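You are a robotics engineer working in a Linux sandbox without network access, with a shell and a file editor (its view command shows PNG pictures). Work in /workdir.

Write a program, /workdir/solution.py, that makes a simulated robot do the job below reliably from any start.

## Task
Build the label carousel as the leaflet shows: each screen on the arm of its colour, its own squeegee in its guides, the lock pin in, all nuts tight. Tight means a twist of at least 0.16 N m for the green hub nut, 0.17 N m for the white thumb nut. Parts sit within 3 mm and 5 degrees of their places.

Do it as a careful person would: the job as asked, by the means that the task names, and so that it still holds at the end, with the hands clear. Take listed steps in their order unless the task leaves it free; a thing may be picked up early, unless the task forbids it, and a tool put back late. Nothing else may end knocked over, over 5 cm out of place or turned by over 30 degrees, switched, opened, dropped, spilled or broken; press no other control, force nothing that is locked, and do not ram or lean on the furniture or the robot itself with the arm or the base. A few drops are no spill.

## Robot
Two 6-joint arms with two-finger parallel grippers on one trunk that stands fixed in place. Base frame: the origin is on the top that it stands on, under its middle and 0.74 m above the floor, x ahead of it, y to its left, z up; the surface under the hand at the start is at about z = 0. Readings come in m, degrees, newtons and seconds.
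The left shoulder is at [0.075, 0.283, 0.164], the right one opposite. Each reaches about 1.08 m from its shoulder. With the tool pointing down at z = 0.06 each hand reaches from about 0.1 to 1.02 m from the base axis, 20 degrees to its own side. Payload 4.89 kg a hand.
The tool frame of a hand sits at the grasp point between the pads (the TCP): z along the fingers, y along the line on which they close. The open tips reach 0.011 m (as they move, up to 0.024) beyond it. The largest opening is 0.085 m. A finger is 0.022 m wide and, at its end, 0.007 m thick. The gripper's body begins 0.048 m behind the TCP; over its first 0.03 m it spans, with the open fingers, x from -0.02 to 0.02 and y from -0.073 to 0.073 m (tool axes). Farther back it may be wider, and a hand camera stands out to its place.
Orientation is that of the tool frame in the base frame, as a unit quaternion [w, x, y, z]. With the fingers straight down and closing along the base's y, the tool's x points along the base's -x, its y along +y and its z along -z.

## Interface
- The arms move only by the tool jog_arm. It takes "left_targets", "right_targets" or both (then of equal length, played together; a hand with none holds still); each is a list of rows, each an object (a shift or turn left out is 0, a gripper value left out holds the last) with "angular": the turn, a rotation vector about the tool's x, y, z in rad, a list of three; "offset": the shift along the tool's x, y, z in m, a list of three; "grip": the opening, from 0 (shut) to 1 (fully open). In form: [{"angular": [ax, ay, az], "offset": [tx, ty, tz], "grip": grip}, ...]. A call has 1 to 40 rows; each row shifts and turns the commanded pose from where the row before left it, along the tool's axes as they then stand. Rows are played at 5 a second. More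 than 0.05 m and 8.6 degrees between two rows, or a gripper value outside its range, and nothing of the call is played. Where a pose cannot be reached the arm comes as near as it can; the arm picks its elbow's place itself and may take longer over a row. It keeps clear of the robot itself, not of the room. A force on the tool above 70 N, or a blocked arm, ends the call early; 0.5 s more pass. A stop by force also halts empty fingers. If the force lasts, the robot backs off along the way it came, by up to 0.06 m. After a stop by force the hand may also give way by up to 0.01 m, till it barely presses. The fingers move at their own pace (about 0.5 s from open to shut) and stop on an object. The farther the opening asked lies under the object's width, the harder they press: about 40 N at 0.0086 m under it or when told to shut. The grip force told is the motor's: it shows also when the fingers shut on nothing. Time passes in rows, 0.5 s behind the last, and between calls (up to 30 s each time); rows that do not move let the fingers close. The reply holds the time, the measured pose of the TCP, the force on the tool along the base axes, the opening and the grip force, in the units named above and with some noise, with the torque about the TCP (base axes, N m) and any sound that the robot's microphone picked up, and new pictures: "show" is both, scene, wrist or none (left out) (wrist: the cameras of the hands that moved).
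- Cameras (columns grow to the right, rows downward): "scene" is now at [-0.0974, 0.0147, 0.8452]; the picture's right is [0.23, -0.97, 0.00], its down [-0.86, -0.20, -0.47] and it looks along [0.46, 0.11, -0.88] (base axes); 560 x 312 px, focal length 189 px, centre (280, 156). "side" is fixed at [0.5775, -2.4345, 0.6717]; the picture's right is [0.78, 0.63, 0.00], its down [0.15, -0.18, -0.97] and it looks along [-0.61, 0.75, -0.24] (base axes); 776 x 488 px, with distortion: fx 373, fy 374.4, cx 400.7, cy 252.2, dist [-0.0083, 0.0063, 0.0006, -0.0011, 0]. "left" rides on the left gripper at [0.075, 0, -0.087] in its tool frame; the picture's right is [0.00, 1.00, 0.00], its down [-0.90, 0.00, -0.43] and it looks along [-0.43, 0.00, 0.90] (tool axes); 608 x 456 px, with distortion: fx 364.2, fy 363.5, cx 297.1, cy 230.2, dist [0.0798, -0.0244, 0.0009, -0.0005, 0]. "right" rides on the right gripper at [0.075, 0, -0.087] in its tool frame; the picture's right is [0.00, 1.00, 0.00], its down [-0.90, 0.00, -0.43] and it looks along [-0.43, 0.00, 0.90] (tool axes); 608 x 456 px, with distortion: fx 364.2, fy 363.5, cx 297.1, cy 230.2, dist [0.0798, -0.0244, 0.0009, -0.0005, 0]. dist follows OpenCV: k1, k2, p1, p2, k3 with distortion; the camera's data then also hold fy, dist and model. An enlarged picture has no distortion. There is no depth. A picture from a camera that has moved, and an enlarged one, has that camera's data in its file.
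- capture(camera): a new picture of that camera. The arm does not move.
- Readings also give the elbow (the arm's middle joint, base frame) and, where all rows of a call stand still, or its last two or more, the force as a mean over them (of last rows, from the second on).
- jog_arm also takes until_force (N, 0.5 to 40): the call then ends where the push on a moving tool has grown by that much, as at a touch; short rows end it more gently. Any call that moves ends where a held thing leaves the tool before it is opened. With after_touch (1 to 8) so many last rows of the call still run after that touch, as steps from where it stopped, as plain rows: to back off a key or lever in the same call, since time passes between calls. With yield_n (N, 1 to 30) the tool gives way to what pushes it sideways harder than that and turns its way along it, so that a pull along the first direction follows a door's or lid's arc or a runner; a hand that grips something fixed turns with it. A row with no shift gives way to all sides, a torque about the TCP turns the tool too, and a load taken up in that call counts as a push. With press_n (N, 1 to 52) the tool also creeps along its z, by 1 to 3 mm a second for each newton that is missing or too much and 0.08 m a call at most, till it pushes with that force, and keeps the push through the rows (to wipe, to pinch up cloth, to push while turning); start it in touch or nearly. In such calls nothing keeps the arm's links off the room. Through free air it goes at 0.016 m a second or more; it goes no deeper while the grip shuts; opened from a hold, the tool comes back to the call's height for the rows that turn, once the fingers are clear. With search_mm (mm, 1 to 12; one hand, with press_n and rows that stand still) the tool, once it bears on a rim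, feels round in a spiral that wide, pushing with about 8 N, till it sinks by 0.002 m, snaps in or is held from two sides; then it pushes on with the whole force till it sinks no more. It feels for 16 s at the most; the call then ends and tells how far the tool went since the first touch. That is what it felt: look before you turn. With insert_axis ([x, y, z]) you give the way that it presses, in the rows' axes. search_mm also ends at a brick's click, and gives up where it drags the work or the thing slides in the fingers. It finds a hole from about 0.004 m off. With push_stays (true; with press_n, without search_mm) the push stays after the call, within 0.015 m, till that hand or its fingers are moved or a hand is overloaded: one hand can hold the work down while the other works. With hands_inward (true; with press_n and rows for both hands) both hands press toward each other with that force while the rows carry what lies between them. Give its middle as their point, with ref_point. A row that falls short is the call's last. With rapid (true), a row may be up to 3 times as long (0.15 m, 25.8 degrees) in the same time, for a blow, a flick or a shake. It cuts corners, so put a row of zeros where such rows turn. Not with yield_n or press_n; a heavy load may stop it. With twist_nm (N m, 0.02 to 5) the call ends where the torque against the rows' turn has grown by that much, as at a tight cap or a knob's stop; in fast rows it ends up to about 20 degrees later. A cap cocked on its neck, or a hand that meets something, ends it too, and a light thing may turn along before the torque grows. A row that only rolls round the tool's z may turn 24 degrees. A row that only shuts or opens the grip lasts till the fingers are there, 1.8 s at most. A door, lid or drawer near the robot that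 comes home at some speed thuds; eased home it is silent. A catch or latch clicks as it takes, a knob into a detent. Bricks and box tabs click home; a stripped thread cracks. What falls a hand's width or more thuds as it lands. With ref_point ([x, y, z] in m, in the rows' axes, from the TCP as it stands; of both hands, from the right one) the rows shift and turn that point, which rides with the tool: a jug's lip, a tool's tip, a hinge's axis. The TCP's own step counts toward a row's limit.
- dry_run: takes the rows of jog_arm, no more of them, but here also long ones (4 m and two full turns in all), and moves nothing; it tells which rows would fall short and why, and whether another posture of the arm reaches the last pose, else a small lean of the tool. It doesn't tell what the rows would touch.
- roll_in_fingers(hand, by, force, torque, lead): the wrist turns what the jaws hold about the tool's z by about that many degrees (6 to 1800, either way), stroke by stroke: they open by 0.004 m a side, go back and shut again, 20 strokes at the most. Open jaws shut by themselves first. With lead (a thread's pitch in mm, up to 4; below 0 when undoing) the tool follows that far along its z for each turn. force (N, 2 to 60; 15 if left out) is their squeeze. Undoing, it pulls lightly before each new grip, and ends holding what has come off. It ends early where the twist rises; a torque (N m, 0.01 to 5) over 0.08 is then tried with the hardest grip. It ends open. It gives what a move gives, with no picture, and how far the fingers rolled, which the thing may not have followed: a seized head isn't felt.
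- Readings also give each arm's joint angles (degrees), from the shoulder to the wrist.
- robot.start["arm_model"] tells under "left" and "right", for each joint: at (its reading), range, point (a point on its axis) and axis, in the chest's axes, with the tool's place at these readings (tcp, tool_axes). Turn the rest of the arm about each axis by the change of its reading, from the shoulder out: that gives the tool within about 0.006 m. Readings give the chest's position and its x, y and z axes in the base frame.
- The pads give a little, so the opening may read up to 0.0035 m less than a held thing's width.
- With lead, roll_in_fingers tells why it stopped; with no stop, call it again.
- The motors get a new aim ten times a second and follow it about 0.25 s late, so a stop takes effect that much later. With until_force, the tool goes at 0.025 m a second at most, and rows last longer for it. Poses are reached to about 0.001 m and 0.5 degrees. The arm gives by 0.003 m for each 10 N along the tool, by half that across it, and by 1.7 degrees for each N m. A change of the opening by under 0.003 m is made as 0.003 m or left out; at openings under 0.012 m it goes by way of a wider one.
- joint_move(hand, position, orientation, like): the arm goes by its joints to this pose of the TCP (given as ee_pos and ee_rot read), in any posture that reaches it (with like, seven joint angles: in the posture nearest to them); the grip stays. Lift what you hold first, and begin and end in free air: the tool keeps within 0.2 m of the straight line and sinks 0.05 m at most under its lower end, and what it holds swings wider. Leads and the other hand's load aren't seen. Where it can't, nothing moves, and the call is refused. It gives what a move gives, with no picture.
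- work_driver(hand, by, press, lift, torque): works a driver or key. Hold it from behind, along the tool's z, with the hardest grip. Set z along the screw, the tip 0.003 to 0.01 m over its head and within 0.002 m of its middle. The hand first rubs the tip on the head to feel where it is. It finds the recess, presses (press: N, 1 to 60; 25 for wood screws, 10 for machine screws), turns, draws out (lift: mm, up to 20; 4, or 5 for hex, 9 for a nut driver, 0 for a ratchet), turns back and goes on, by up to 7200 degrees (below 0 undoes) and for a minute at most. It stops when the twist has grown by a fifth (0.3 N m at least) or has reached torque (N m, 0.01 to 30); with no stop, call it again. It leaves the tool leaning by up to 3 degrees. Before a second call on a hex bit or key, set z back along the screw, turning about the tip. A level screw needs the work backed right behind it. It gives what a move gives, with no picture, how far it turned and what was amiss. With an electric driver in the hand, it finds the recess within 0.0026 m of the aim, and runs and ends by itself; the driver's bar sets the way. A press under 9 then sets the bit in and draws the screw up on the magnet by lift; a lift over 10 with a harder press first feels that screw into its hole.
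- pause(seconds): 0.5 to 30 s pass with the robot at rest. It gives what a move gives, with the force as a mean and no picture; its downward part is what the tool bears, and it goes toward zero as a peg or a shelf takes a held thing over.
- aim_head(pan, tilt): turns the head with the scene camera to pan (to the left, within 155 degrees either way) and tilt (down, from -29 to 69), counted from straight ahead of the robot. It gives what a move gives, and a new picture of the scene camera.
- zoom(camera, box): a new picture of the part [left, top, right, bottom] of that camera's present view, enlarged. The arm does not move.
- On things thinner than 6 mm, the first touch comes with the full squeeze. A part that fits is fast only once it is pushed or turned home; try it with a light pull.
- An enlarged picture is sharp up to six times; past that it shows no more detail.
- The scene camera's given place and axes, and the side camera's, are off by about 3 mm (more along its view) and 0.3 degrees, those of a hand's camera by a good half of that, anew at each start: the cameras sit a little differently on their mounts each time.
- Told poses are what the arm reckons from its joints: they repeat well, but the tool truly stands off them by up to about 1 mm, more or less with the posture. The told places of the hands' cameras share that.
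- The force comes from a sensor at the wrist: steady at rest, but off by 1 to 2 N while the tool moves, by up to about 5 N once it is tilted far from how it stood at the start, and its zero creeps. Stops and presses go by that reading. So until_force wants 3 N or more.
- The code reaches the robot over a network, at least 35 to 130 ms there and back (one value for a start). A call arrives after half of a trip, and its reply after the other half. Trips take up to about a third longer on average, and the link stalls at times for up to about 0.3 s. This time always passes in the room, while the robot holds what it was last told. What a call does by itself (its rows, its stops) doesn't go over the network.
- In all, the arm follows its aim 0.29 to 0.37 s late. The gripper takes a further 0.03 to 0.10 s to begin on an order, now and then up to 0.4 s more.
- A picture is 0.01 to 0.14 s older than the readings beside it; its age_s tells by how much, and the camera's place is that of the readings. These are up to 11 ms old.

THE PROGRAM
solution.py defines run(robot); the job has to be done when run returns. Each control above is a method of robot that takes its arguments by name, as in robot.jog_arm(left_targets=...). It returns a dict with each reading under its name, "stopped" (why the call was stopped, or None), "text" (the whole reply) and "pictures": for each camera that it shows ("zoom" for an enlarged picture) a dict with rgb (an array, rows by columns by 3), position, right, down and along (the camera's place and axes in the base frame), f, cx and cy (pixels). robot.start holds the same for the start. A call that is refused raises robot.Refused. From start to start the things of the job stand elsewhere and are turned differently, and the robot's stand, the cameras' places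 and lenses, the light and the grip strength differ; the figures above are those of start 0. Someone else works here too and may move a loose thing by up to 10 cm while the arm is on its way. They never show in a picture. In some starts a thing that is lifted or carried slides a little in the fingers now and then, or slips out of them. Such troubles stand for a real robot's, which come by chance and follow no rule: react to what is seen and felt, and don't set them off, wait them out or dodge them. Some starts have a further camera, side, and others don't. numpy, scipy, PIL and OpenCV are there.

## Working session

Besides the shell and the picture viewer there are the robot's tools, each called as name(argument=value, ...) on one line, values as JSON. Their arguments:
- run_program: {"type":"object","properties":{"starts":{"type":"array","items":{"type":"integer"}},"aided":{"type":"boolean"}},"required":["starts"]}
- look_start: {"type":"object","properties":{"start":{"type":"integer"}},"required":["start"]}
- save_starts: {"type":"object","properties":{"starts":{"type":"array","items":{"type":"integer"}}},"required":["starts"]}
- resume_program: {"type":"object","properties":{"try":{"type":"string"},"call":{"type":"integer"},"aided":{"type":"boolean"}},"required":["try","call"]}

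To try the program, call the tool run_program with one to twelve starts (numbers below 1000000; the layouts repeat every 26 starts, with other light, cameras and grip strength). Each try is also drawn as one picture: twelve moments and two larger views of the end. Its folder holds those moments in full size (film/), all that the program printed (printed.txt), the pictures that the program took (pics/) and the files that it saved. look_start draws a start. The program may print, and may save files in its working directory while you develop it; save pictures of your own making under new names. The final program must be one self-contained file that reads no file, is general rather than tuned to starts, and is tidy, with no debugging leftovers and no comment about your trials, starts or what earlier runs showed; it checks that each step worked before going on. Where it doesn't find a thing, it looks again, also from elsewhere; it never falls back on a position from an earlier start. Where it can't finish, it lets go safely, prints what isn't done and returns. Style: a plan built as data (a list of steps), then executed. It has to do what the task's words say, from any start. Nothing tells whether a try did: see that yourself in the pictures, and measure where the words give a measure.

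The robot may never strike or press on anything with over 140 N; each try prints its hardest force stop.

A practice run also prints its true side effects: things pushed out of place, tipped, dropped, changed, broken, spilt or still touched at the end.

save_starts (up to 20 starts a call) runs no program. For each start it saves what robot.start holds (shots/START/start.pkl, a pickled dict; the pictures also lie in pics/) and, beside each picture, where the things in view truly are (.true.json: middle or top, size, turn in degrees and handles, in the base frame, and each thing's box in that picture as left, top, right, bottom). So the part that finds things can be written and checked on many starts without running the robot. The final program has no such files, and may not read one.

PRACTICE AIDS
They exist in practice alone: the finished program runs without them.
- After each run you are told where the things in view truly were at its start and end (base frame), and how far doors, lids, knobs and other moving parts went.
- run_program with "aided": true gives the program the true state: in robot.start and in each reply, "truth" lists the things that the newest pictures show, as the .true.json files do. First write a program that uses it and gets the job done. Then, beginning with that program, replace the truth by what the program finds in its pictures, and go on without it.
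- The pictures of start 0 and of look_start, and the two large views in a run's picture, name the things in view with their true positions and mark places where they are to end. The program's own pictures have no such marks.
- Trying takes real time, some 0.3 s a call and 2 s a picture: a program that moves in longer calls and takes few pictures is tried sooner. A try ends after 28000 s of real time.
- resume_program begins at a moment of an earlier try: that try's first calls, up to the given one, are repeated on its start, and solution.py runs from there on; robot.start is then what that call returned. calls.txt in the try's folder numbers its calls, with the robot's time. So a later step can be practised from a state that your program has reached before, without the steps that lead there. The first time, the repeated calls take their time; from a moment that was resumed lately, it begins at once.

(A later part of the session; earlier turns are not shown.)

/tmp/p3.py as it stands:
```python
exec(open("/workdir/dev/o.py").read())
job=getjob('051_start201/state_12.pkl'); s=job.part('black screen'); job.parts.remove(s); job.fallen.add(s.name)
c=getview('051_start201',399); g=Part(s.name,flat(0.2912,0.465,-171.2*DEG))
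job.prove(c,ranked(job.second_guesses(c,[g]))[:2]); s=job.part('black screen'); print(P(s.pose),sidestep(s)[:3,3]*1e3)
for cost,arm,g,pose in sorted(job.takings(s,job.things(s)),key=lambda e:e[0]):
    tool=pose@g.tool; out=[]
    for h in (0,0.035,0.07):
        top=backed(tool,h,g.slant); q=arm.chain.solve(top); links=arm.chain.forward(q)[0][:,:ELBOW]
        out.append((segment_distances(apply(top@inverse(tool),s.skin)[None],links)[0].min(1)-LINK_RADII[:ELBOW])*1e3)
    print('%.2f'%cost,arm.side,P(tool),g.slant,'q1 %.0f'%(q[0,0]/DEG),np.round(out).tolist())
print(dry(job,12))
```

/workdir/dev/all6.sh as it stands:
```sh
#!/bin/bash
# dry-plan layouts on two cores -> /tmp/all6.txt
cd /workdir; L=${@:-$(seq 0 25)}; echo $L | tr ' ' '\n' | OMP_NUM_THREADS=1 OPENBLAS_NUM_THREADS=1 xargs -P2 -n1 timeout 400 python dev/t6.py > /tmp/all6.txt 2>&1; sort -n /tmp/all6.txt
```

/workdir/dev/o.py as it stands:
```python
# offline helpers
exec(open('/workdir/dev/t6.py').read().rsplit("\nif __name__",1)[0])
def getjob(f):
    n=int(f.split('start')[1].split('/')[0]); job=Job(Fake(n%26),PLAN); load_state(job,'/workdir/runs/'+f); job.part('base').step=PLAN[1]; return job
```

```bash
cd /workdir && sed -n 1,250p src/50_scene.py
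```

```text
# ---------------------------------------------------------------- the work place: moving in it, searching it

BERTH = 10 * MM
LEDGES = (0.0, 30 * MM, 65 * MM)  # the heights about which a fallen part is searched for
TUMBLED = np.array([10 * MM, 10 * MM, 10 * MM, 5 * DEG, 5 * DEG, 15 * DEG])  # how far such a part's pose may be off
LEANING = np.array([10 * MM, 10 * MM, MM, 0.2 * DEG, 0.2 * DEG, 1.5 * DEG])  # how far the leaflet's page may be off


@dataclass(eq=False)
class Part:
    name: str
    pose: np.ndarray
    step: tuple = None  # the step that has put it on the carousel

    @property
    def shape(self):
        return KINDS[self.name].shape

    @property
    def rest(self):
        return max(KINDS[self.name].rests, key=lambda rest: rest.pose[2, :3] @ self.pose[2, :3])

    @property
    def racked(self):
        return self.rest is KINDS[self.name].rests[0] and self.name in SQUEEGEES

    @property
    def perched(self):
        """Whether the part seems to lie or lean on something."""
        return np.abs(apply(self.pose - self.rest.pose, self.shape.corners)[:, 2]).max() > 2.5 * MM

    @property
    def middle(self):
        return apply(self.pose, self.shape.middle)

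    @property
    def outline(self):
        return apply(self.pose, self.shape.surround)

    @property
    def skin(self):
        return apply(self.pose, self.shape.skin(5 * MM))


def aimed(point, distance, heading, lean):
    """The tool's pose in which its camera looks at a point."""
    tool = flat(0, 0, heading) @ POINTING_DOWN @ turn("y", lean)
    return shift(*point - apply(tool @ CAMERA, distance * UP)) @ tool


def around(point, radius):
    """The corners of a flat box round a point."""
    return point + radius * np.array(list(itertools.product((-1, 1), (-1, 1), (-0.3, 0.3))))


def distances(things, points):
    """How far each point is from the nearest of some (shape, pose) things."""
    return np.min([shape.distance(apply(inverse(pose), points)) for shape, pose in things], axis=0)


def ranked(entries):
    """The things of (merit, thing) entries, the best first."""
    return [thing for _, thing in sorted(entries, key=lambda entry: -entry[0])]


def overlap(one, another):
    """Whether two parts would be in each other."""
    return any((distances([(a.shape, a.pose)], apply(b.pose, b.shape.centres)) < 2 * MM).any()
               for a, b in ((one, another), (another, one)))


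def rivals(view, one, another):
    """Whether two parts of one colour and about one size would show in the same place of a picture."""
    sights = unit(np.array([one.middle, another.middle]) - view.eye) * norm(one.middle - view.eye)
    return (one.shape.solids[0].colour == another.shape.solids[0].colour
            and 0.7 < one.shape.radius / another.shape.radius < 1.4
            and norm(sights[0] - sights[1]) < 0.7 * one.shape.radius)


def wrong_way_up(view, pose, others):
    """Whether a screen's mesh belies its pose: only the upper side shows a stencil."""
    points = apply(pose, STENCIL)
    points = points[view.sees(points, others)]
    if abs(pose[2, 2]) < 0.7 or len(points) < 0.6 * len(STENCIL):
        return False
    tones = view.sample(view.tone, view.project(points[None])[0])[0]
    return (np.percentile(norm(tones - np.median(tones, 0)), 92) > 0.17) != (pose[2, 2] > 0)


def edge_on(view, shape, pose):
    """Whether a screen is seen by its edge, so that any two straight lines could be taken for it."""
    return shape in SCREENS and abs(unit(view.eye - apply(pose, shape.middle)) @ pose[:3, 2]) < 0.4


def convincing(view, shape, found, others=(), expected=False):
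    """Whether a fit shows that the thing is really there; where it is expected, more of it may be hidden."""
    if shape in SCREENS:
        unsure = edge_on(view, shape, found.pose) or agreement([view], TONGUE, found.pose, others).score < 0.42
        if (unsure and not expected) or wrong_way_up(view, found.pose, others):
            return False
    error = colour_error(view, shape, found.pose, others, 0.0 if expected else np.inf)
    if shape.in_profile(apply(inverse(found.pose), view.eye)):  # faint, and much like any straight edges
        return expected and found.score > 0.45 and found.share > 0.35 and error < 1.1
    score = 0.55 if shape is BASE.shape else 0.68  # the base's grey edges are faint
    share = 0.45 if shape.radius < 0.06 else 0.3  # chance agrees sooner with a small outline
    return found.score > score and found.count > 25 and (expected or found.share > share) and error < 1.7


def page_contrast(view, pose):
    """How much lighter the picture is inside the page's near side than outside it."""
    inside, outside = (apply(pose, [[(x, PAGE.low[1] + y, 0) for x in np.arange(0.01, 0.12, 0.005) for y in offsets]])
                       for offsets in ((0.005, 0.01, 0.015), (-0.005, -0.015, -0.025)))
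    return np.subtract(*(np.median(view.sample(view.tone, view.project(strip)[0])) for strip in (inside, outside)))


class Scene:
    """What is known of the work place, and the two arms in it."""

    def __init__(self, robot, wanted):
        self.arms = [Arm(robot, "right"), Arm(robot, "left")]
        self.wanted, self.parts, self.room = wanted, [], None
        self.leaflets = [LEAFLET_STAND @ shift(-0.01, y) for y in (-0.08, 0.08)]  # until it has been seen
        self.adrift = False  # whether the carousel has been lost sight of
        self.last_seen = None  # where the part that went missing last was
        self.fallen = set()  # the names of parts that may lie anyhow
        self.unseen = Counter()  # the parts that the last search did not turn up
        self.mirages = []  # where the present search has followed a hunch
        self.failures, self.random = 0, np.random.default_rng(0)

    def whims(self, count):
        """Random costs that grow as tries at a step keep failing, so that other ways get their turn."""
        return self.random.random(count) * 0.3 * np.clip(self.failures - 1, 0, 4)

    # ---- getting about

    @property
    def clutter(self):
        """The height to keep above, which is more while it is not known where the base's spindle is."""
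        return CLUTTER, shift(z=0.085 if self.adrift or "base" in self.missing() else 0.0)

    def surroundings(self):
        """The large things, whose places are known only roughly."""
        large = [(shape, np.eye(4)) for shape in ROBOT_FRAME]
        if self.room is not None:
            large += [(WALLS, self.room)] + [(LEAFLET, self.room @ at) for at in (*self.leaflets, OTHER_LEAFLET)]
        return large

    def fixtures(self):
        return [] if self.room is None else [(shape, self.room) for shape in FIXTURES]

    def things(self, *without):
        """The fixtures and the parts that are in no hand."""
        without += tuple(arm.load for arm in self.arms)
        return self.fixtures() + [(part.shape, part.pose) for part in self.parts if part not in without]

    def other(self, arm):
        return self.arms[1 - self.arms.index(arm)]

    def space(self, arm, obstacles, opening=None):
        """The arm's space as things stand or, given an opening, with an empty hand and the other arm parked."""
        other = self.other(arm)
        links, tools = other.chain.forward(other.joints if opening is None else PARKING[other.side])
        ends = np.concatenate([links[0], apply(tools[0], [[[0, 0, -0.13], [0, 0, -0.04]]])])
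        hand = hand_balls(arm.opening if opening is None else opening)
        if arm.load and opening is None:
            hand = np.vstack([hand, load_balls(arm.load.shape, arm.load_pose)])
        return Space(arm.chain, hand, self.surroundings() + obstacles, (ends, np.r_[LINK_RADII, 0.11]))

    @staticmethod
    def parked(arm):
        return np.abs(arm.joints - PARKING[arm.side]).max() < 5 * DEG

    def park(self, arm):
        if not self.parked(arm):
            self._travel(arm, arm.chain.forward(PARKING[arm.side])[1][0])

    def use(self, arm):
        """Get the other arm out of this one's way."""
        if self.room is not None:
            self.park(self.other(arm))

    def travel(self, arm, goal):
        self.use(arm)
        self._travel(arm, goal)

    def spread(self, arm, opening):
        """Open or shut an empty hand, after getting it to where there is room for that."""
        self.use(arm)
        if opening > arm.opening + 3 * MM:
            near = self.space(arm, self.things() + [(TABLE, np.eye(4))])
            far = self.space(arm, self.things() + [self.clutter], opening)
            for pose in self._clear_of(arm.pose, near, far):
                arm.glide(pose)
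                break
            else:
                self.park(arm)
        arm.grip(opening)

    def _travel(self, arm, goal):
        """Rise clear of things, cross to above the goal and come down to it; in tight places, creep and feel."""
        near, far = (self.space(arm, self.things() + [floor]) for floor in ((TABLE, np.eye(4)), self.clutter))
        for _ in range(6):
            poses, options = self._open_way(arm, goal, near, far), {}
            if not poses:
                poses, options = self._narrow_way(arm, goal, near), {"until_force": 15}
            if not poses:
                break
            if arm.accepts(poses):
                return arm.reach(poses, **options)
        raise Trouble(f"the {arm.side} arm finds no free way")

    def _open_way(self, arm, goal, near, far):
        ends = zip(self._clear_of(arm.pose, near, far), self._clear_of(goal, near, far))
        for risen, above in itertools.islice(ends, 1):
            postures = Roadmap(far, BERTH).path(*arm.chain.solve([risen, above]))
            if postures:
                return line(arm.pose, risen) + [risen] + arm.sweep(postures) + line(above, goal, STRIDE / 2)
        return []

    @staticmethod
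    def _narrow_way(arm, goal, near):
        ends = arm.chain.solve([arm.pose, goal])
        here, there = near.clearance(ends)
        postures = there > -MM and Roadmap(near, 0.0, min(here, there, 3 * MM) - MM).path(*ends)
        return arm.sweep(postures) if postures else []

    @staticmethod
    def _clear_of(pose, near, far):
        """Poses, straight from the given one and the nearest first, that keep a berth from everything."""
        ways = [UP, -pose[:3, 2]] + [unit(np.array([x, y, z])) for z in (2, 0.5, -0.5)
                                     for x, y in itertools.product((-1, 0, 1), repeat=2) if x or y]
        least = max(-PLENTY, min(0.0, near.clearance(near.chain.solve(pose))[0]) - 0.5 * MM)
        for distance in np.arange(0, 0.2, 0.012):
            ends = np.array([shift(*distance * way) @ pose for way in ways])
            ends = ends[far.clearance(far.chain.solve(ends), BERTH) > 0]
            yield from ends[near.clear_lines(pose, ends, int(distance / (8 * MM)) + 1, least)]

    # ---- getting to know the room and the cameras

    def find_room(self):
        """Find the squeegee rack, which tells where the bench's walls and fixtures are."""
        arm = self.arms[0]
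        for x, y, heading in ((0.45, 0.0, 0), (0.45, 0.1, -70), (0.4, -0.1, 70), (0.35, 0.05, 0), (0.5, -0.1, 0)):
            self.travel(arm, flat(x, y, heading * DEG, 0.42) @ POINTING_DOWN @ turn("y", 15 * DEG))
            view = arm.look()
            for frame in candidates(view, RACK.shape, RACK.rests[0], np.array([0.2, -0.4]), np.array([0.8, 0.5]), 8):
                found = fit([view], RACK.shape, frame)
                if found.score > 0.6 and colour_error(view, RACK.shape, found.pose) < 1.3:
                    self.room = flat(*found.pose[:2, 3], yaw_of(found.pose))
                    return
```

```bash
cd /workdir && (time bash dev/all6.sh) 2>&1 | cut -c1-150 | tail -32; timeout 250 python /tmp/p3.py 2>&1 | tail -15
```

```text
  File "/workdir/dev/t6.py", line 56, in <module>
0 h0.52 l37 <locpin l2.6> locpin:l1.8 <redS r0.7> <tn r0.0> srr srr srr srr v8/14 13s
StopIteration
Traceback (most recent call last):
1 h0.52 l41 <locpin r2.1> locpin:r1.6 <blaS r0.2> <tn l0.0> <redS r1.8> <tn r0.1> <tn r0.5> srr srr srr srr v10/8 17s
2 h0.55 l35 <hubnut l0.1> <locpin l2.7> locpin:r1.8 <redS l1.0> blaS:l1.7 sll sll sll sll v4/12 11s
3 h0.52 l37 <locpin r1.6> locpin:l1.8 <tn r0.0> side22 srr srr srr srr v8/14 11s
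4 h0.52 l25 <tn r0.0> locpin:r2.2 redS:r1.2 srr srr srr srr v7/14 10s
5 h0.52 l34 <pla r1.8 side21> <locpin r1.7> locpin:r1.8 <blaS l0.1> <tn r0.6> srr srr srr srr v8/14 13s
6 <locpin r1.6> <blaS r0.4> <tn r0.0> DRAGr[ 89. -26.  -5.] h0.52 l30 <redS r2.7 side30> locpin:r1.7 <tn r0.0> srr srr srr srr v8/0 33s
7 h0.52 l32 <tn r1.6> <locpin l1.7> locpin:r1.8 redS:l2.8 <tn r0.0> <tn r0.0> sll sll sll sll v5/14 11s
8 h0.52 l25 locpin:r2.2 <hubnut r0.0> <tn l1.1> <tn r0.1> <tn r0.1> sll sll sll sll v2/15 11s
9 h0.52 l35 <yelS l0.0> <locpin r1.8> locpin:r1.7 srr srr srr srr v7/10 13s
10 h0.52 l31 <locpin l2.1> locpin:r1.8 <hubnut r0.1> <redS l0.8> <tn r0.1> <blaS r1.9> <tn r0.2> sll sll sll sll v4/12 15s
11 h0.52 l34 <locpin l1.7> locpin:r1.9 <redS l2.5> <blaS r0.3> <tn r0.2> sll sll sll sll v6/10 13s
12 h0.52 l39 <locpin r1.6> locpin:r1.8 redS:r2.0 <tn l0.0> srr srr srr srr v8/14 13s
13 <pla r0.1> DRAGr[ 85. -52. -10.] h0.52 l32 <blaS r0.2> <locpin r1.8> locpin:r1.7 side9 redS:r2.4 <tn r0.1> srr srr srr srr v9/1 29s
14 h0.52 l26 <locpin r1.7> locpin:r1.6 <hubnut r0.2> <redS r1.2> <tn r0.2> srr srr srr srr v10/6 13s
15 h0.52 l38 <pla l3.4 side13> <locpin l2.2> locpin:r1.8 <hubnut l0.5> <redS r1.8> yelS:r1.6 <tn r1.9/ side5> sll sll sll sll v6/14 15s
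17 h1.09 l19 <pla r2.8 side10> <locpin l3.7> locpin:r1.8 <redS l2.6 side20> sll sll sll sll yelQ:l1.6 v5/10 12s
18 h0.52 l25 <locpin l2.9> <col r1.2> locpin:r2.7 <blaS r1.5> <tn r2.0/ side8> <tn r0.1> sll sll sll sll v0/14 13s
19 h0.52 l24 <pla l2.3> <locpin l2.1> <locpin r1.8> locpin:l1.8 <hubnut r0.1> <tn l0.1> blaS:l1.7 <tn l1.7> <tn l0.9> <tn r0.2> sll sll sll sll v0/15 
20 h0.52 l26 <tn r2.0/ side3> <locpin r2.4> locpin:r1.8 <redS l0.8> <tn r0.1> sll sll sll sll v6/10 17s
21 h0.55 l36 <locpin l1.8> locpin:r1.6 <redS l0.8> sll sll sll sll v4/12 9s
22 h0.52 l39 <locpin l2.6> locpin:r1.8 <blaS r0.2> <redS l2.9> <tn r0.5> srr srr srr srr v8/10 20s
23 h0.52 l37 side5 rot:l1.6 locpin:r2.4 side9 <tn r1.0> srr srr srr srr v8/14 10s
24 h0.52 l40 <pla r1.4> locpin:l2.0 <redS r2.0> <tn r0.6> sll sll sll sll v7/13 13s
25 h0.52 l39 <bluS l0.1> <col r0.7> <locpin l4.5> locpin:l1.9 blaS:l2.4 <tn l3.8/ side6> sll sll sll sll v0/14 11s

real	3m12.108s
user	6m7.801s
sys	0m6.705s
(270.0 457.1 -18.5 yaw -174.0 lean 38.3) [0. 0. 0.]
0.85 left (242.7 457.5 36.2 yaw -174.0 lean 38.3) False q1 -37 [[10.0, 24.0, 117.0], [-11.0, 12.0, 93.0], [-22.0, 8.0, 74.0]]
['h0.53 l24', '<tn l1.8>', '<tn l0.7>', '<tn l3.7/>', '<tn r0.2>', 'sll', 'sll', 'sll', 'sll', 'v0/15']
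```

```bash
cd /workdir && sed -n 420,515p src/50_scene.py; cat src/60_ways.py
```

```text
            heart = apply(guess.pose, [guess.shape.middle, guess.shape.solids[0].centre]) + 4 * MM * UP
            free = distances(self.surroundings() + self.fixtures(), heart).min() > -6 * MM
            if free and not edge_on(view, guess.shape, guess.pose):
                found = self.locate(view, guess, (), fit)
                guess.pose, error = found.pose, colour_error(view, guess.shape, found.pose)
                if found.score > 0.45 and found.share > 0.25 and error < 1.8:
                    yield found.score - 0.2 * error - 0.1 * guess.perched, guess

    def second_guesses(self, view, group):
        """Only a close view shows how a fallen part lies: a nut on which side, a flat thing at which slant."""
        for guess in (guess for guess in group if guess.name in self.fallen - SQUEEGEES):
            if guess.shape.profile and guess is group[0]:
                yield from self.guesses(view, guess.name, guess.middle[:2] + [[-0.02], [0.02]])
            elif guess.shape.radius > 0.045:
                for pose in leanings(view, guess.shape, guess.pose, self.random)[:6]:
                    found = fit([view], guess.shape, pose, spread=TUMBLED)
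                    yield found.score + 0.001 * found.count, Part(guess.name, found.pose)

    def clashes(self, view, guess):
        return [part for part in self.parts if overlap(guess, part) or rivals(view, guess, part)]

    def admits(self, view, guess):
        """Whether a guess is of a missing part, and clashes at most with much smaller loose ones."""
        return guess.name in self.missing() and all(
            not part.step and part.shape.radius < 0.7 * guess.shape.radius for part in self.clashes(view, guess))

    def prove(self, view, group):
        """Take in the best of some rival guesses that a close view bears out.  Else tell those that it leaves open."""
        proven, hunches = [], []
        for guess in group:
            if guess.perched and any(merit > 0.78 for merit, _ in proven):
                continue
            others = self.things(*self.clashes(view, guess)) + [(shape, np.eye(4)) for shape in ROBOT_FRAME]
            found = self.locate(view, guess, others)
            guess.pose = found.pose
            if self.borne(guess, others) and self.admits(view, guess):
                doubtful = guess.name in SQUEEGEES
                if not doubtful and convincing(view, guess.shape, found, others):
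                    proven.append((found.score - 0.1 * guess.perched, guess))
                elif (doubtful or guess.shape.profile) and convincing(view, guess.shape, found, others, expected=True):
                    hunches.append((found.share - 0.2 * guess.perched, guess))
        if not proven:
            return hunches
        best = ranked(proven)[0]
        self.parts = [part for part in self.parts if part not in self.clashes(view, best)] + [best]
        return []

    def look_aslant(self, hunch):
        """Look at a face of what seems to be a nut on its rim; its neck may be on either side."""
        self.mirages.append(hunch.middle)
        axis = yaw_of(hunch.pose @ inverse(hunch.rest.pose))
        slants = (aimed(hunch.middle, distance, axis + (heading + side) * DEG, lean * DEG)
                  for distance, lean, headings in ((0.25, -15, (0, 25, -25)), (0.35, -15, (0, 25, -25)),
                                                   (0.35, -30, (35, -35, 48, -48)))
                  for heading in headings for side in (0, 180))
        for view in itertools.islice(self.overlook(slants, around(hunch.middle, 0.035)), 1):
            self.prove(view, [hunch, Part(hunch.name, hunch.pose @ shift(z=20 * MM) @ turn("x", np.pi))])

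    def look_round(self, hunch):
        """Look from several sides at where a squeegee seems to have fallen: it may lean anyhow."""
        self.mirages.append(hunch.middle)
        self.fallen.add(hunch.name)
        shape, others, first = hunch.shape, self.things(), self.random.uniform(0, 360)
        sides = (flat(*hunch.middle[:2], (first + heading) * DEG) @ aimed([0.06, 0, 0.04], distance, 0, lean * DEG)
                 for distance, lean in ((0.3, -15), (0.4, 0)) for heading in (0, 90, 180, 270, 45, 135, 225, 315))
        views = list(itertools.islice(self.overlook(sides, around(hunch.middle, 0.1)), 4))
        poses = tumble(views, shape.halves[1], shape.solids[0].colour, hunch.middle, self.random) if views else []
        proven = []
        for pose in poses[:12]:
            found = fit(views, shape, pose @ shift(*-shape.centres[1]), spread=TUMBLED, others=others)
            pose = max((found.pose, found.pose @ shift(*2 * shape.centres[1]) @ turn("x", np.pi)),
                       key=lambda pose: blade_shows(views, shape, pose, others) + 0.1 * pose[2, 2])
            part = max((Part(hunch.name, pose), Part(hunch.name, pose @ turn("z", np.pi))),
                       key=lambda part: part.rest.pose[2, :3] @ part.pose[2, :3])
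            self.note("round", found, part, views)
            borne = self.borne(part, [*others, (TABLE, np.eye(4))])
            if found.score > 0.62 and found.share > 0.33 and borne and self.admits(views[0], part):
                proven.append((found.score, part))
        self.parts += ranked(proven)[:1]

    def inspect(self, arm, view, area):
        """Look for the missing parts in a picture, and enlarge what looks like one to be sure."""
        guesses, hunches = ranked(guess for name in self.missing() for guess in self.guesses(view, name, area)), []
        while guesses := [guess for guess in guesses if self.admits(view, guess)]:
            group = [guess for guess in guesses if rivals(view, guesses[0], guess)][:6]
            guesses = [guess for guess in guesses if guess not in group]
            close = arm.look(np.vstack([guess.outline for guess in group]))
            hunches += self.prove(close, (ranked(self.second_guesses(close, group))[:2] + group)[:6])
        fresh = (hunch for hunch in ranked(hunches) if self.admits(view, hunch)
                 and all(norm(hunch.middle - mirage) > 0.8 * hunch.shape.radius for mirage in self.mirages))
        for hunch in itertools.islice(fresh, 2):
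            (self.look_round if hunch.name in SQUEEGEES else self.look_aslant)(hunch)


# ---------------------------------------------------------------- choosing how to take and set down a part

ABOVE = 0.07  # the hand comes straight down on a part from this height, and leaves the same way
GAP = 4 * MM  # between an opened finger and the part

# The tool's pose in the part's frame, the width, the dislike, and whether the hand comes along its fingers.
Grasp = namedtuple("Grasp", "tool width cost slant", defaults=(0.0, False))
Way = namedtuple("Way", "cost arm part grasp start goal")  # start and goal are poses of the part


def turns(symmetry):
    """The turns about z that leave a thing looking the same."""
    count = symmetry or 24
    return [turn("z", 2 * np.pi * k / count) for k in range(count)]


def straddles(shape, width, tools):
    """Whether a hand that is open for a width keeps clear of a shape, at these poses in the shape's frame."""
    balls = hand_balls(width + 2 * GAP)
    return all((shape.distance(apply(tool, balls[:, :3])) > balls[:, 3] + balls[:, 4]).all() for tool in tools)


def grasps(shape, rest):
    """The ways to put the pads on a resting part.  They close level, and the hand may lean across that."""
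    for grip in rest.grips:
        width = grip.width * MM
        headings = [grip.heading, grip.heading + 180] if rest.symmetry == 1 or rest.then else [grip.heading]
        for heading, lean in itertools.product(headings, sorted({*grip.leans, *(-lean for lean in grip.leans)})):
            side = 11 * MM if lean >= 0 else -11 * MM  # the lower corner of the tips
            corner = flat(grip.x * MM, grip.y * MM, heading * DEG, grip.floor * MM) @ shift(side * (1 - abs(lean) / 45))
            tool = (inverse(rest.pose) @ corner @ POINTING_DOWN @ turn("y", lean * DEG)
                    @ shift(side, 0, -tip_reach(width)))
            if straddles(shape, width, [tool]):
                yield Grasp(tool, width, grip.cost)


def sets_down(grasp, rest):
    """Whether the hand stays over the bench with the part in a rest."""
    balls = hand_balls(grasp.width + 2 * GAP)
    return (apply(rest.pose @ grasp.tool, balls[:, :3])[:, 2] > balls[:, 3] + balls[:, 4]).all()


def alike(pose, rest):
    """The poses in which a resting part looks as it does in the given one."""
    return [pose @ inverse(rest.pose) @ spin @ rest.pose for spin in turns(rest.symmetry)]


def backed(tool, distance, slant):
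    """The tool drawn back from a pose: straight up or, at a slant, along its fingers."""
    return tool @ shift(z=-distance) if slant else raised(tool, distance)


def sidestep(part):
    """The level shift that brings a part out from under the rim of the robot's foot, where it cannot be lifted."""
    nearest = min((part.skin[part.skin[:, 2] < 45 * MM, None, :2] - FEET).reshape(-1, 2), key=norm, default=np.ones(2))
    return shift(*unit(nearest) * max(0.0, FOOT_RADIUS + 2 * MM - norm(nearest)))


def cheapest(ways):
    return min(ways, key=lambda way: way.cost, default=None)


class Planner(Scene):
    """Chooses the arm and the grasp for a part, and a place to lay it down in between."""

    def costs(self, arm, tools, opening, obstacles, slant):
        """How awkward it is to come down to each tool pose; infinite where the hand cannot."""
        costs = np.full(len(tools), np.inf)
        tops = backed(tools, ABOVE, slant)
        free = self.space(arm, obstacles + [(TABLE, np.eye(4))], opening).clear_lines(tools, tops, 4)
        if free.any():
            postures, space = arm.chain.solve(tools[free]), self.space(arm, [], opening)
            room = np.minimum(space.clearance(postures), space.clearance(arm.chain.solve(tops[free])))
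            margin = arm.chain.margin(postures)
            lean = np.arccos(np.clip(-tools[free, 2, 2], -1, 1))
            costs[free] = (np.clip(1 - room / 0.03, 0, 1) ** 2 + 0.5 * np.clip(1 - margin / (25 * DEG), 0, 1) ** 2
                           + (lean / (50 * DEG)) ** 2 + 0.03 * postures[:, 5] ** 2)
        return costs + self.whims(len(costs))

    def table(self, arm, options, poses, obstacles, slant=False):
        """Costs for each grasp (rows) of a part at each pose (columns)."""
        costs = np.full((len(options), len(poses)), np.inf)
        for width in {grasp.width for grasp in options}:
            rows = [row for row, grasp in enumerate(options) if grasp.width == width]
            tools = np.array([pose @ options[row].tool for row in rows for pose in poses])
            costs[rows] = self.costs(arm, tools, width + 2 * GAP, obstacles, slant).reshape(len(rows), -1)
        return costs

    def usable(self, options, poses, obstacles, slant=False):
        """Each arm and grasp that works at one of the poses, with its cost and the best of those poses."""
        return [(costs.min() + grasp.cost, arm, grasp._replace(slant=slant), poses[costs.argmin()])
                for arm in self.arms for grasp, costs in zip(options, self.table(arm, options, poses, obstacles, slant))
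                if np.isfinite(costs.min())]

    def takings(self, part, obstacles):
        """The ways to take a part from where it lies among obstacles; the plainest kind that there is."""
        options, poses = list(grasps(part.shape, part.rest)), alike(part.pose, part.rest)
        aside = sidestep(part)
        points = apply(aside, part.skin)
        if aside[:2, 3].any() and distances(obstacles, points).min() < MM:
            return []

        def works(_, arm, grasp, pose):
            tools = (inverse(pose) @ backed(pose @ grasp.tool, way * MM, grasp.slant) for way in range(3, 31, 3))
            return straddles(part.shape, grasp.width, tools) and (
                not aside[:2, 3].any() or self.table(arm, [grasp], [aside @ pose], obstacles, grasp.slant) < np.inf)

        rises = distances(obstacles, points + np.arange(0.03, 0.13, 0.01)[:, None, None] * UP).min() > 3 * MM
        usual = [grasp for grasp in options if grasp.cost < SPARE]
        leaning = [grasp for grasp in options if (part.pose @ grasp.tool)[2, 2] > -0.9]
        for kind, slant in [(usual, False), (options, False)] * int(rises) + [(leaning, True)]:
            ways = self.usable(kind, poses, obstacles + [(part.shape, part.pose)] * int(part.perched), slant)
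            if ways := [way for way in ways if works(*way)]:
                return ways
        return []

    def onward(self, begun, poses, obstacles):
        """The costs (rows) of going on with each usable arm and grasp to each pose (columns)."""
        costs = np.full((len(begun), len(poses)), np.inf)
        for arm in self.arms:
            rows = [row for row, entry in enumerate(begun) if entry[1] is arm]
            costs[rows] = self.table(arm, [begun[row][2] for row in rows], poses, obstacles)
        return costs + np.array([entry[0] for entry in begun]).reshape(-1, 1)

    def direct(self, part, goals, suits):
        """The best way to take a part and bring it to one of the goals, with a grasp that suits."""
        begun = [entry for entry in self.takings(part, self.things(part)) if suits(entry[2])]
        return cheapest(Way(costs.min() + 0.2 * self.parked(arm), arm, part, grasp, start, goals[costs.argmin()])
                        for (_, arm, grasp, start), costs in zip(begun, self.onward(begun, goals, self.things(part)))
                        if np.isfinite(costs.min()))

    def spots(self, shape, rest, obstacles):
        """Places on the mat, the roomiest first, each with the poses in which a part lies free there."""
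        heights = np.array([[0, 0, 0], [0, 0, 0.03], [0, 0, 0.06]])[:, None]
        obstacles, points = obstacles + self.surroundings(), self.bench(0.04, MAT)
        room = np.minimum(distances(obstacles, points + heights).min(0), shape.radius + 0.05)
        centred = shift(*-apply(rest.pose, shape.middle) * [1, 1, 0]) @ rest.pose
        outline = apply(centred, np.vstack([shape.skin(16 * MM), shape.centres]))
        for x, y, _ in points[np.argsort(0.1 * norm(points[:, :2] - [0.35, 0.05]) - room)]:
            frames = [flat(x, y) @ spin for spin in turns(0 if rest.symmetry else 1)[::2]]
            poses = [frame @ centred for frame in frames
                     if distances(obstacles, apply(frame, outline) + heights).min() > 15 * MM]
            if poses:
                yield poses

    def detour(self, part, rest, goals, suits, ghosts):
        """The best way to lay a part down in a rest, clear of the ghosts, where it can be taken toward the goals."""
        now, ways = self.things(part), []
        begun = sorted((entry for entry in self.takings(part, now) if sets_down(entry[2], rest)),
                       key=lambda entry: entry[0])[:12]
        options = [grasp for grasp in grasps(part.shape, rest)
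                   if (sets_down(grasp, rest.then) if rest.then else suits(grasp))]
        if rest.then:
            ending = [(0.0, arm, grasp) for arm in self.arms for grasp in options]
        else:
            ending = self.usable(options, goals, now)
        for count, poses in enumerate(self.spots(part.shape, rest, now + ghosts) if begun and ending else []):
            spun = [same for pose in poses for same in alike(pose, rest)[::1 if rest.symmetry else 2]]
            onward = self.onward(ending, spun, now + ghosts).min(0).reshape(len(poses), -1).min(1)
            costs = self.onward(begun, spun, now) + np.repeat(onward, len(spun) // len(poses))
            row, column = np.unravel_index(costs.argmin(), costs.shape)
            if np.isfinite(costs[row, column]):
                ways.append(Way(costs[row, column], begun[row][1], part, *begun[row][2:], spun[column]))
            if len(ways) >= 5 or count >= 60:
                break
        return cheapest(ways)

    def drawings(self, part, distance):
        """The ways to draw a part by a distance, under the shut fingers' tips, to where it can be gripped."""
        others = self.things(part)
        top = shift(*apply(part.pose, part.shape.centres[0])[:2], part.skin[:, 2].max())
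        tips = [Grasp(POINTING_DOWN @ turn("y", lean * DEG) @ shift(lean / 4 * MM, 0, -tip_reach(0)), 0)
                for lean in (0, 20, -20, 40, -40)]
        begun = self.usable(tips, [top @ spin for spin in turns(0)], others, slant=True)
        for motion in (shift(*distance * spin[:3, 0]) for spin in turns(12) if begun):
            track = part.skin + np.linspace(0.25, 1, 4)[:, None, None] * motion[:3, 3]
            free = distances(others + self.surroundings(), track).min() > MM
            after = [entry[0] for entry in self.takings(Part(part.name, motion @ part.pose), others)] if free else []
            for cost, arm, grasp, pose in begun:
                if after and self.table(arm, [grasp], [motion @ pose], others, slant=True) < np.inf:
                    yield Way(cost + min(after) + 1 / len(after), arm, part, grasp, pose, motion @ pose)
```

```bash
cd /workdir && cat src/65_carry.py; sed -n 1,250p src/70_job.py
```

```text
# ---------------------------------------------------------------- taking parts up and laying them down

# How far a part may be from where it is thought to be, along and about x, y and z.
IN_HAND = np.array([2 * MM, 0.3 * MM, 1 * MM, 0.4 * DEG, 2 * DEG, 1 * DEG])
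SLID = np.array([6 * MM, 0.5 * MM, 6 * MM, 1 * DEG, 10 * DEG, 5 * DEG])


class Carrier(Planner):
    """Moves parts about the bench."""

    def outlook(self, arm, pose, part, focus):
        """A pose near the given one from which the camera sees much of a part, most of all round the focus."""
        back = -unit(pose[:3, 0] * [1, 1, 0])
        poses = [shift(*along * back + across * pose[:3, 1] + up * UP) @ pose for along, across, up in (
            (0, 0, 0), (0.04, 0, 0.01), (0.08, 0, 0.02), (0.12, 0, 0.03), (0.04, 0.07, 0.02), (0.04, -0.07, 0.02),
            (-0.04, 0, 0.03), (0, 0.11, 0.03), (0, -0.11, 0.03))]
        free = self.space(arm, self.things()).clear_lines(pose, poses, 6)
        merits = []
        for other in poses:
            view = arm.foresee(other)
            rows = part.shape.edges(apply(inverse(part.pose), view.eye))
            points = apply(part.pose, rows[:, :3])
            near = rows[:, 6] / (1 + (norm(points - focus) / 0.04) ** 2)
            merits.append(near @ view.sees(points, self.things(part)) / (1 + norm(other[:3, 3] - pose[:3, 3]) / 0.25))
        return poses[int(np.argmax(np.where(free, merits / (1 + self.whims(len(poses))), -1)))]

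    def remeasure(self, arm, part):
        """Look closely at a loose part; tell how far it is from where it was thought to be."""
        view, others, before = arm.look(part.outline), self.things(part), part.outline
        found = self.locate(view, part, others)
        if not convincing(view, part.shape, found, others, expected=True):
            self.forget(part, "is not where it was")
        part.pose = found.pose
        return norm(part.outline - before).max()

    def seize(self, way):
        """Look at a part from close by, come down on it and shut the fingers."""
        arm, part, grasp = way.arm, way.part, way.grasp
        part.pose = way.start
        self.spread(arm, grasp.width + 2 * GAP)
        above = backed(part.pose @ grasp.tool, ABOVE, grasp.slant)
        self.travel(arm, self.outlook(arm, above, part, apply(part.pose @ grasp.tool, 15 * MM * UP)))
        if self.remeasure(arm, part) > 8 * MM:
            raise Trouble(f"the {part.name} has moved")
        tool = part.pose @ grasp.tool
        arm.reach(line(arm.pose, above) + line(above, backed(tool, 30 * MM, grasp.slant)))
        if arm.feel(tool, 5 * MM, 6):
            arm.glide(above)
            self.forget_near(part)
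            self.forget(part, "is not free to be taken")
        arm.settle(tool)
        arm.grip(grasp.width - 10 * MM)
        arm.load, arm.load_pose, arm.grasp, arm.offers = part, inverse(arm.pose) @ part.pose, grasp, 0
        self.check_hold(arm)

    def take(self, way):
        self.seize(way)
        arm, aside = way.arm, sidestep(way.part)
        if aside[:2, 3].any():
            arm.feel(aside @ raised(arm.pose, 2 * MM), 4 * MM, 10)
        arm.glide(backed(arm.pose, ABOVE, way.grasp.slant), 15 * MM)
        self.check_hold(arm)

    def forget_near(self, part):
        """Something is in the way: give up what was known of the part's neighbours on the bench."""
        self.parts = [other for other in self.parts if other is part or other.step or other.racked
                      or norm(other.middle - part.middle) > 0.2]

    def check_hold(self, arm):
        """Make sure that the load is still in the hand."""
        if not arm.holds():
            part, arm.load = arm.load, None
            part.pose = arm.pose @ arm.load_pose
            if arm.opening > arm.grasp.width:
                arm.grip(arm.opening + 2 * GAP)
            self.lose(part, "is not in the fingers")

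    def measure_load(self, arm, view):
        """Correct where the load is thought to be in the hand; tell whether the picture shows that."""
        part, pads = arm.load, arm.pose @ shift(z=15 * MM)
        found = fit([view], part.shape, arm.pose @ arm.load_pose, 2.5 * MM, IN_HAND, pads)
        if found.score < 0.85:
            wider = best_fit([view], part.shape, arm.pose @ arm.load_pose, SLID, pads)
            found = wider if wider.score > found.score + 0.08 else found
        self.note("held", found, arm, view)
        if found.score > 0.5:
            arm.load_pose = inverse(arm.pose) @ found.pose
        view.blockers.append((part.shape, arm.pose @ arm.load_pose))
        return found.score > 0.5

    def let_go(self, arm):
        arm.load.pose = arm.pose @ arm.load_pose
        arm.load = None
        arm.grip(arm.grasp.width + 2 * GAP)
        arm.glide(raised(arm.pose, ABOVE), 20 * MM)

    def lay_down(self, arm, goal):
        """Set the load on the bench."""
        part = arm.load
        self.travel(arm, raised(goal @ inverse(arm.load_pose), 45 * MM))
        self.check_hold(arm)
        self.measure_load(arm, arm.look(apply(arm.pose @ arm.load_pose, part.shape.surround)))
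        tool = goal @ inverse(arm.load_pose)
        arm.settle(raised(tool, 30 * MM))
        arm.feel(raised(tool, -3 * MM), 3 * MM, 5)
        self.let_go(arm)
        part.pose = goal
        self.remeasure(arm, part)

    def draw_out(self, part):
        """Set the shut fingers on a part that they cannot get round, and draw it to where they can."""
        way = next(filter(None, (cheapest(self.drawings(part, distance)) for distance in (0.035, 0.07))), None)
        if way is None:
            self.forget(part, "cannot be reached")
        arm, tool, motion = way.arm, way.start @ way.grasp.tool, way.goal @ inverse(way.start)
        self.note("way", way)
        self.spread(arm, 0)
        self.travel(arm, backed(tool, 40 * MM, True))
        if arm.feel(backed(tool, -16 * MM, True), 4 * MM, 4):
            arm.press(6, arm.rows(line(arm.pose, motion @ arm.pose, 3 * MM)))
            part.pose = motion @ part.pose
        arm.glide(backed(arm.pose, ABOVE, True), 20 * MM)
        self.spread(arm, FULL_OPENING)
        self.remeasure(arm, part)

    def set_aside(self, part, goals, suits, ghosts):
        """Move a part to where it can be taken to its goal and stays clear of the ghosts; turn it over if need be."""
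        ways = (self.detour(part, rest, goals, suits, ghosts) for rest in (part.rest.then, part.rest) if rest)
        way = next(filter(None, ways), None)
        if way is None:
            return self.draw_out(part)
        self.note("way", way)
        self.take(way)
        self.lay_down(way.arm, way.goal)

    def place_for(self, arm, poses, obstacles):
        """The pose, of those given, to which the arm can best bring its load; None if there is none."""
        costs = self.table(arm, [arm.grasp], poses, obstacles)[0]
        return poses[costs.argmin()] if np.isfinite(costs.min()) else None

    def empty_hands(self, ghosts):
        """Lay down whatever is held: on a free spot or, a part that cannot stand there, back where it was."""
        for arm in self.arms:
            if arm.load:
                self.check_hold(arm)
                part, obstacles = arm.load, self.things() + ghosts
                goals = (self.place_for(arm, [same for pose in poses for same in alike(pose, part.rest)], obstacles)
                         for poses in self.spots(part.shape, part.rest, obstacles))
                goal = part.pose if part.racked else next((g for g in goals if g is not None), None)
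                if goal is None:
                    raise Trouble(f"there is no place to lay the {part.name} down")
                self.lay_down(arm, goal)


# ---------------------------------------------------------------- making way for the carousel

PLAY = 2 * DEG  # so far the locked rotor can turn either way
SAG = 8 * MM  # so far a screen hangs down until its nut is tight


def level(pose):
    return flat(pose[0, 3], pose[1, 3], yaw_of(pose), pose[2, 3])


def slid(before, after):
    """The level motion from one pose to another."""
    return flat(*after[:2, 3], yaw_of(after)) @ inverse(flat(*before[:2, 3], yaw_of(before)))


def usual_grasp(grasp):
    return grasp.cost < SPARE


def upright_grasp(grasp):
    return usual_grasp(grasp) and grasp.tool[2, 2] < -0.999


def suiting(step):
    """The test for a grasp with which a step's part can be mounted."""
    return upright_grasp if step.thread else usual_grasp


class Site(Carrier):
    """Knows where the parts belong, and keeps the way there free."""

    def __init__(self, robot, plan):
        super().__init__(robot, Counter(step.part for step in plan if step.part))
        self.plan = [step for step in plan if step.part and step.host]
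        self.next_site = None  # where the base is about to go

    def part(self, name):
        return next(part for part in self.parts if part.name == name)

    def loose(self):
        return [part for part in self.parts if not part.step]

    def mounted(self):
        return [part for part in self.parts if part.step]

    def remaining(self):
        return [step for step in self.plan if not any(step is part.step for part in self.parts)]

    def target(self, step):
        """Where a step's part belongs, by what is known of the part that it goes on."""
        host = next((part for part in self.mounted() if part.name == step.host), self.part("base"))
        pose, seat = host.pose if self.next_site is None else self.next_site, inverse(host.step.seat) @ step.seat
        x, y, _ = apply(pose, seat[:3, 3] * [1, 1, 0.5])
        return flat(x, y, yaw_of(pose @ seat), step.seat[2, 3])

    def goals(self, step):
        """The poses in which a step's part may be let go."""
        return [raised(self.target(step), step.short) @ spin for spin in turns(KINDS[step.part].symmetry)]

    def ghosts(self):
        """The parts that are still to be mounted, where they will be."""
        if not self.mounted():
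            return []
        base = [] if self.next_site is None else [(BASE.shape, self.next_site)]
        return base + [(KINDS[step.part].shape, self.target(step)) for step in self.remaining()]

    # ---- moving loose parts out of the way

    def move_away(self, part):
        """Lay a loose part down where it is in nobody's way and can be taken for its own step."""
        step = next(step for step in self.remaining() if step.part == part.name)
        self.set_aside(part, self.goals(step), suiting(step), self.ghosts())

    def uncover(self, part):
        """Where a loose part cannot be taken for its neighbours, move one of those away."""
        if self.takings(part, self.things(part)):
            return
        others = [other for other in self.loose() if other is not part and not other.racked]
        for other in sorted(others, key=lambda other: distances([(other.shape, other.pose)], part.middle))[:4]:
            if self.takings(part, self.things(part, other)) and self.takings(other, self.things(other)):
                return self.move_away(other)

    def awkwardness(self, part, obstacles):
        """How hard a part is to take: 0 with a usual grasp, 1 with a spare one, 2 at a slant, 3 not at all."""
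        return min((2 if grasp.slant else int(not usual_grasp(grasp))
                    for _, _, grasp, _ in self.takings(part, obstacles)), default=3)

    def make_room(self, step):
        """Move away the loose parts that would be harder to take after a step, even if its part swings and sags."""
        ghosts = [(KINDS[step.part].shape, self.target(step) @ shift(*off))
                  for off in SAG * np.array([[0, 0, 0], [1, -1, -1], [1, 1, -1]])]
        for part in self.loose():
            if part.name != step.part and not part.racked and distances(ghosts, part.middle) < 0.2:
                staying = self.things(*self.loose())
                after = self.awkwardness(part, staying + ghosts)
                if after and after > self.awkwardness(part, staying):
                    self.uncover(part)
                    self.move_away(part)

    # ---- where the base should stand

    def leeway(self, site):
        """How far the finished carousel keeps from what is fixed, with its base at a site."""
        parts = [(BASE.shape, site)] + [(KINDS[step.part].shape, site @ step.seat) for step in self.plan]
        points = np.vstack([apply(pose, shape.skin(16 * MM)) for shape, pose in parts if shape.radius > 0.035])
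        return distances(self.surroundings() + self.fixtures(), points).min()

    def hardship(self, site):
        """How awkward the worst step is with the base at a site; infinite if the carousel cannot be built."""
        built, worst = self.fixtures() + [(BASE.shape, site)], 0.0 if self.leeway(site) > 4 * MM else np.inf
        for step in itertools.takewhile(lambda _: worst < np.inf, self.plan):
            kind, seat = KINDS[step.part], site @ step.seat
            options = list(filter(suiting(step), grasps(kind.shape, kind.rests[0])))
            ways = self.usable(options, [raised(seat, step.short) @ spin for spin in turns(kind.symmetry)], built)
            worst = max(worst, min((way[0] for way in ways), default=np.inf))
            built.append((kind.shape, seat))
        return worst

    def better_site(self, base):
        """A near site with room to spare, of those to which the base trails when it is drawn by its block."""
        pivot, middle = shift(-0.15), shift(*BASE.shape.middle)
        sites = [level(base.pose) @ pivot @ turn("z", swing * DEG) @ shift(ahead) @ inverse(pivot)
                 for swing in range(-30, 31, 5) for ahead in np.arange(-0.12, 0.22, 0.03)]
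        sites = sorted((site for site in sites if self.leeway(site) > 18 * MM),
                       key=lambda site: apart(site @ middle, base.pose @ middle))[:10]
        costs = [self.hardship(site) + 0.05 * rank for rank, site in enumerate(sites)]
        if min(costs, default=np.inf) == np.inf:
            raise Trouble("there is no site with room for the carousel")
        return sites[int(np.argmin(costs))]

    def drag(self, base, site):
        """Slide the base over the bench by its block, after clearing its way."""
        self.next_site = site
        track = [(base.shape, pose) for pose in line(base.pose, site, 10 * MM)]
        for part in self.loose():
            if distances(track, part.skin).min() < 12 * MM:
                self.uncover(part)
                self.move_away(part)
        self.next_site = None
        way = self.direct(base, [site], usual_grasp)
        if way is None:
            raise Trouble("the base cannot be reached")
        self.seize(way)
        way.arm.feel(site @ inverse(way.arm.load_pose), 4 * MM, 40)
        self.let_go(way.arm)
        self.remeasure(way.arm, base)

    # ---- keeping track of the carousel

    def follow(self, part, pose):
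        """Take the carousel along with the base or the rotor, which has been seen at a pose."""
        motion, locked = slid(part.pose, pose), any(other.name == "lock pin" for other in self.mounted())
        together = part.name == "base" or (locked and abs(yaw_of(motion)) > 2 * PLAY)
        under = motion if together else shift(*(pose - part.pose)[:2, 3])
        for other in self.mounted():
            other.pose = (under if other.name in ("base", "platen", "lock pin") else motion) @ other.pose

    def find_carousel(self):
        """Look from high above for the carousel, by its large parts."""
        base, keys = self.part("base"), [part for part in self.mounted() if part.shape.radius > 0.07]
        above = (aimed(base.pose[:3, 3], 0.5, heading * DEG, 20 * DEG) for heading in range(-135, 181, 45))
        self.adrift = True
        try:
            for view in self.overlook(above):
                for key in sorted(keys, key=lambda part: -part.step.seat[2, 3]):
                    rest, middle = on_ledge(key.rest, key.step.seat[2, 3]), key.middle[:2]
                    for pose in candidates(view, key.shape, rest, middle - 0.15, middle + 0.15, 4):
                        found = fit([view], key.shape, slid(key.pose, pose) @ key.pose, spread=TUMBLED)
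                        if abs(yaw_of(slid(key.pose, found.pose))) < 60 * DEG and convincing(view, key.shape, found):
                            return self.follow(key, found.pose)
        finally:
            self.adrift = False


# ---------------------------------------------------------------- putting parts on the carousel

HOVER = 12 * MM  # a part waits this far above the first thing that it can touch
STROKES, LOOSE = 10, 0.9 * MM  # so many strokes at most run a nut down to this far above its seat
EASING = 100 * DEG  # a nut that is turned back this far no longer clamps
SEATED = np.array([3 * MM, 3 * MM, 0.5 * MM, 0.8 * DEG, 0.8 * DEG, 4 * DEG])
PLACED = np.array([3 * MM, 3 * MM, 4 * MM, 2 * DEG, 2 * DEG, 5 * DEG])


def wall_grasps(screen):
    return [grasp for grasp in grasps(screen.shape, screen.rest) if abs(grasp.tool[1, 3] * grasp.tool[1, 1]) > 0.035]


def round_about(part, heading):
    """Poses of the tool from which its camera looks at a part, beginning at a heading."""
    return (aimed(part.middle, 0.25, heading + k * 70 * DEG, 12 * DEG) for k in range(5))


class Job(Site):
    """The skills that the plan's steps name."""

    def __init__(self, robot, plan):
        super().__init__(robot, plan)
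        self.eased = set()  # the nuts that have been loosened for a while

    # ---- what all mounting has in common

    def astray(self, step):
        """The parts that an earlier try has left on a step's seat."""
        middle = apply(self.target(step), KINDS[step.part].shape.middle)
        return [part for part in self.at_hand(step) if norm(part.middle - middle) < 0.03]

    def check_seat(self, step):
        """A part that went missing over its seat may have fallen into place."""
        part = Part(step.part, raised(self.target(step), step.entry / 2 if step.thread else step.short))
        lost = step.part in self.missing() and self.last_seen is not None
        if lost and norm((part.middle - self.last_seen)[:2]) < 0.06:
            for view in itertools.islice(self.overlook(round_about(part, 0), part.outline), 2):
                found = best_fit([view], part.shape, part.pose, PLACED, others=self.things())
                if convincing(view, part.shape, found, self.things()):
                    return self.parts.append(Part(step.part, found.pose))

    def fetch(self, step):
        """Get a step's part into a hand, with a grasp that will also do for mounting it; tell which arm."""
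        for arm in self.arms:
            if arm.load and arm.offers > 0:
                self.check_hold(arm)
                return arm
        self.empty_hands(self.ghosts())
        self.check_seat(step)
        self.search(step)
        self.make_room(step)
        for _ in range(6):
            parts = self.astray(step) or self.at_hand(step)
            way = cheapest(filter(None, (self.direct(part, self.goals(step), suiting(step)) for part in parts)))
            if way:
                self.note("way", way)
                if step.thread and self.astray(step):
                    self.unscrew(way, step.thread[0])
                else:
                    self.take(way)
                way.arm.offers = 2
                return way.arm
            part = max(parts, key=lambda part: bool(self.takings(part, self.things(part))))
            self.uncover(part)
            self.move_away(part)
        raise Trouble(f"the {step.part} cannot be brought to its place")

    def measure_host(self, host, views, seat):
        found = best_fit(views, host.shape, host.pose, SEATED, shift(*seat), self.things(host))
        self.note("host", found, host, views)
        if found.score < (0.45 if host.name == "base" else 0.6):  # the base's grey edges are faint
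            self.find_carousel()
            raise Trouble(f"the {host.name} is not where it was")
```

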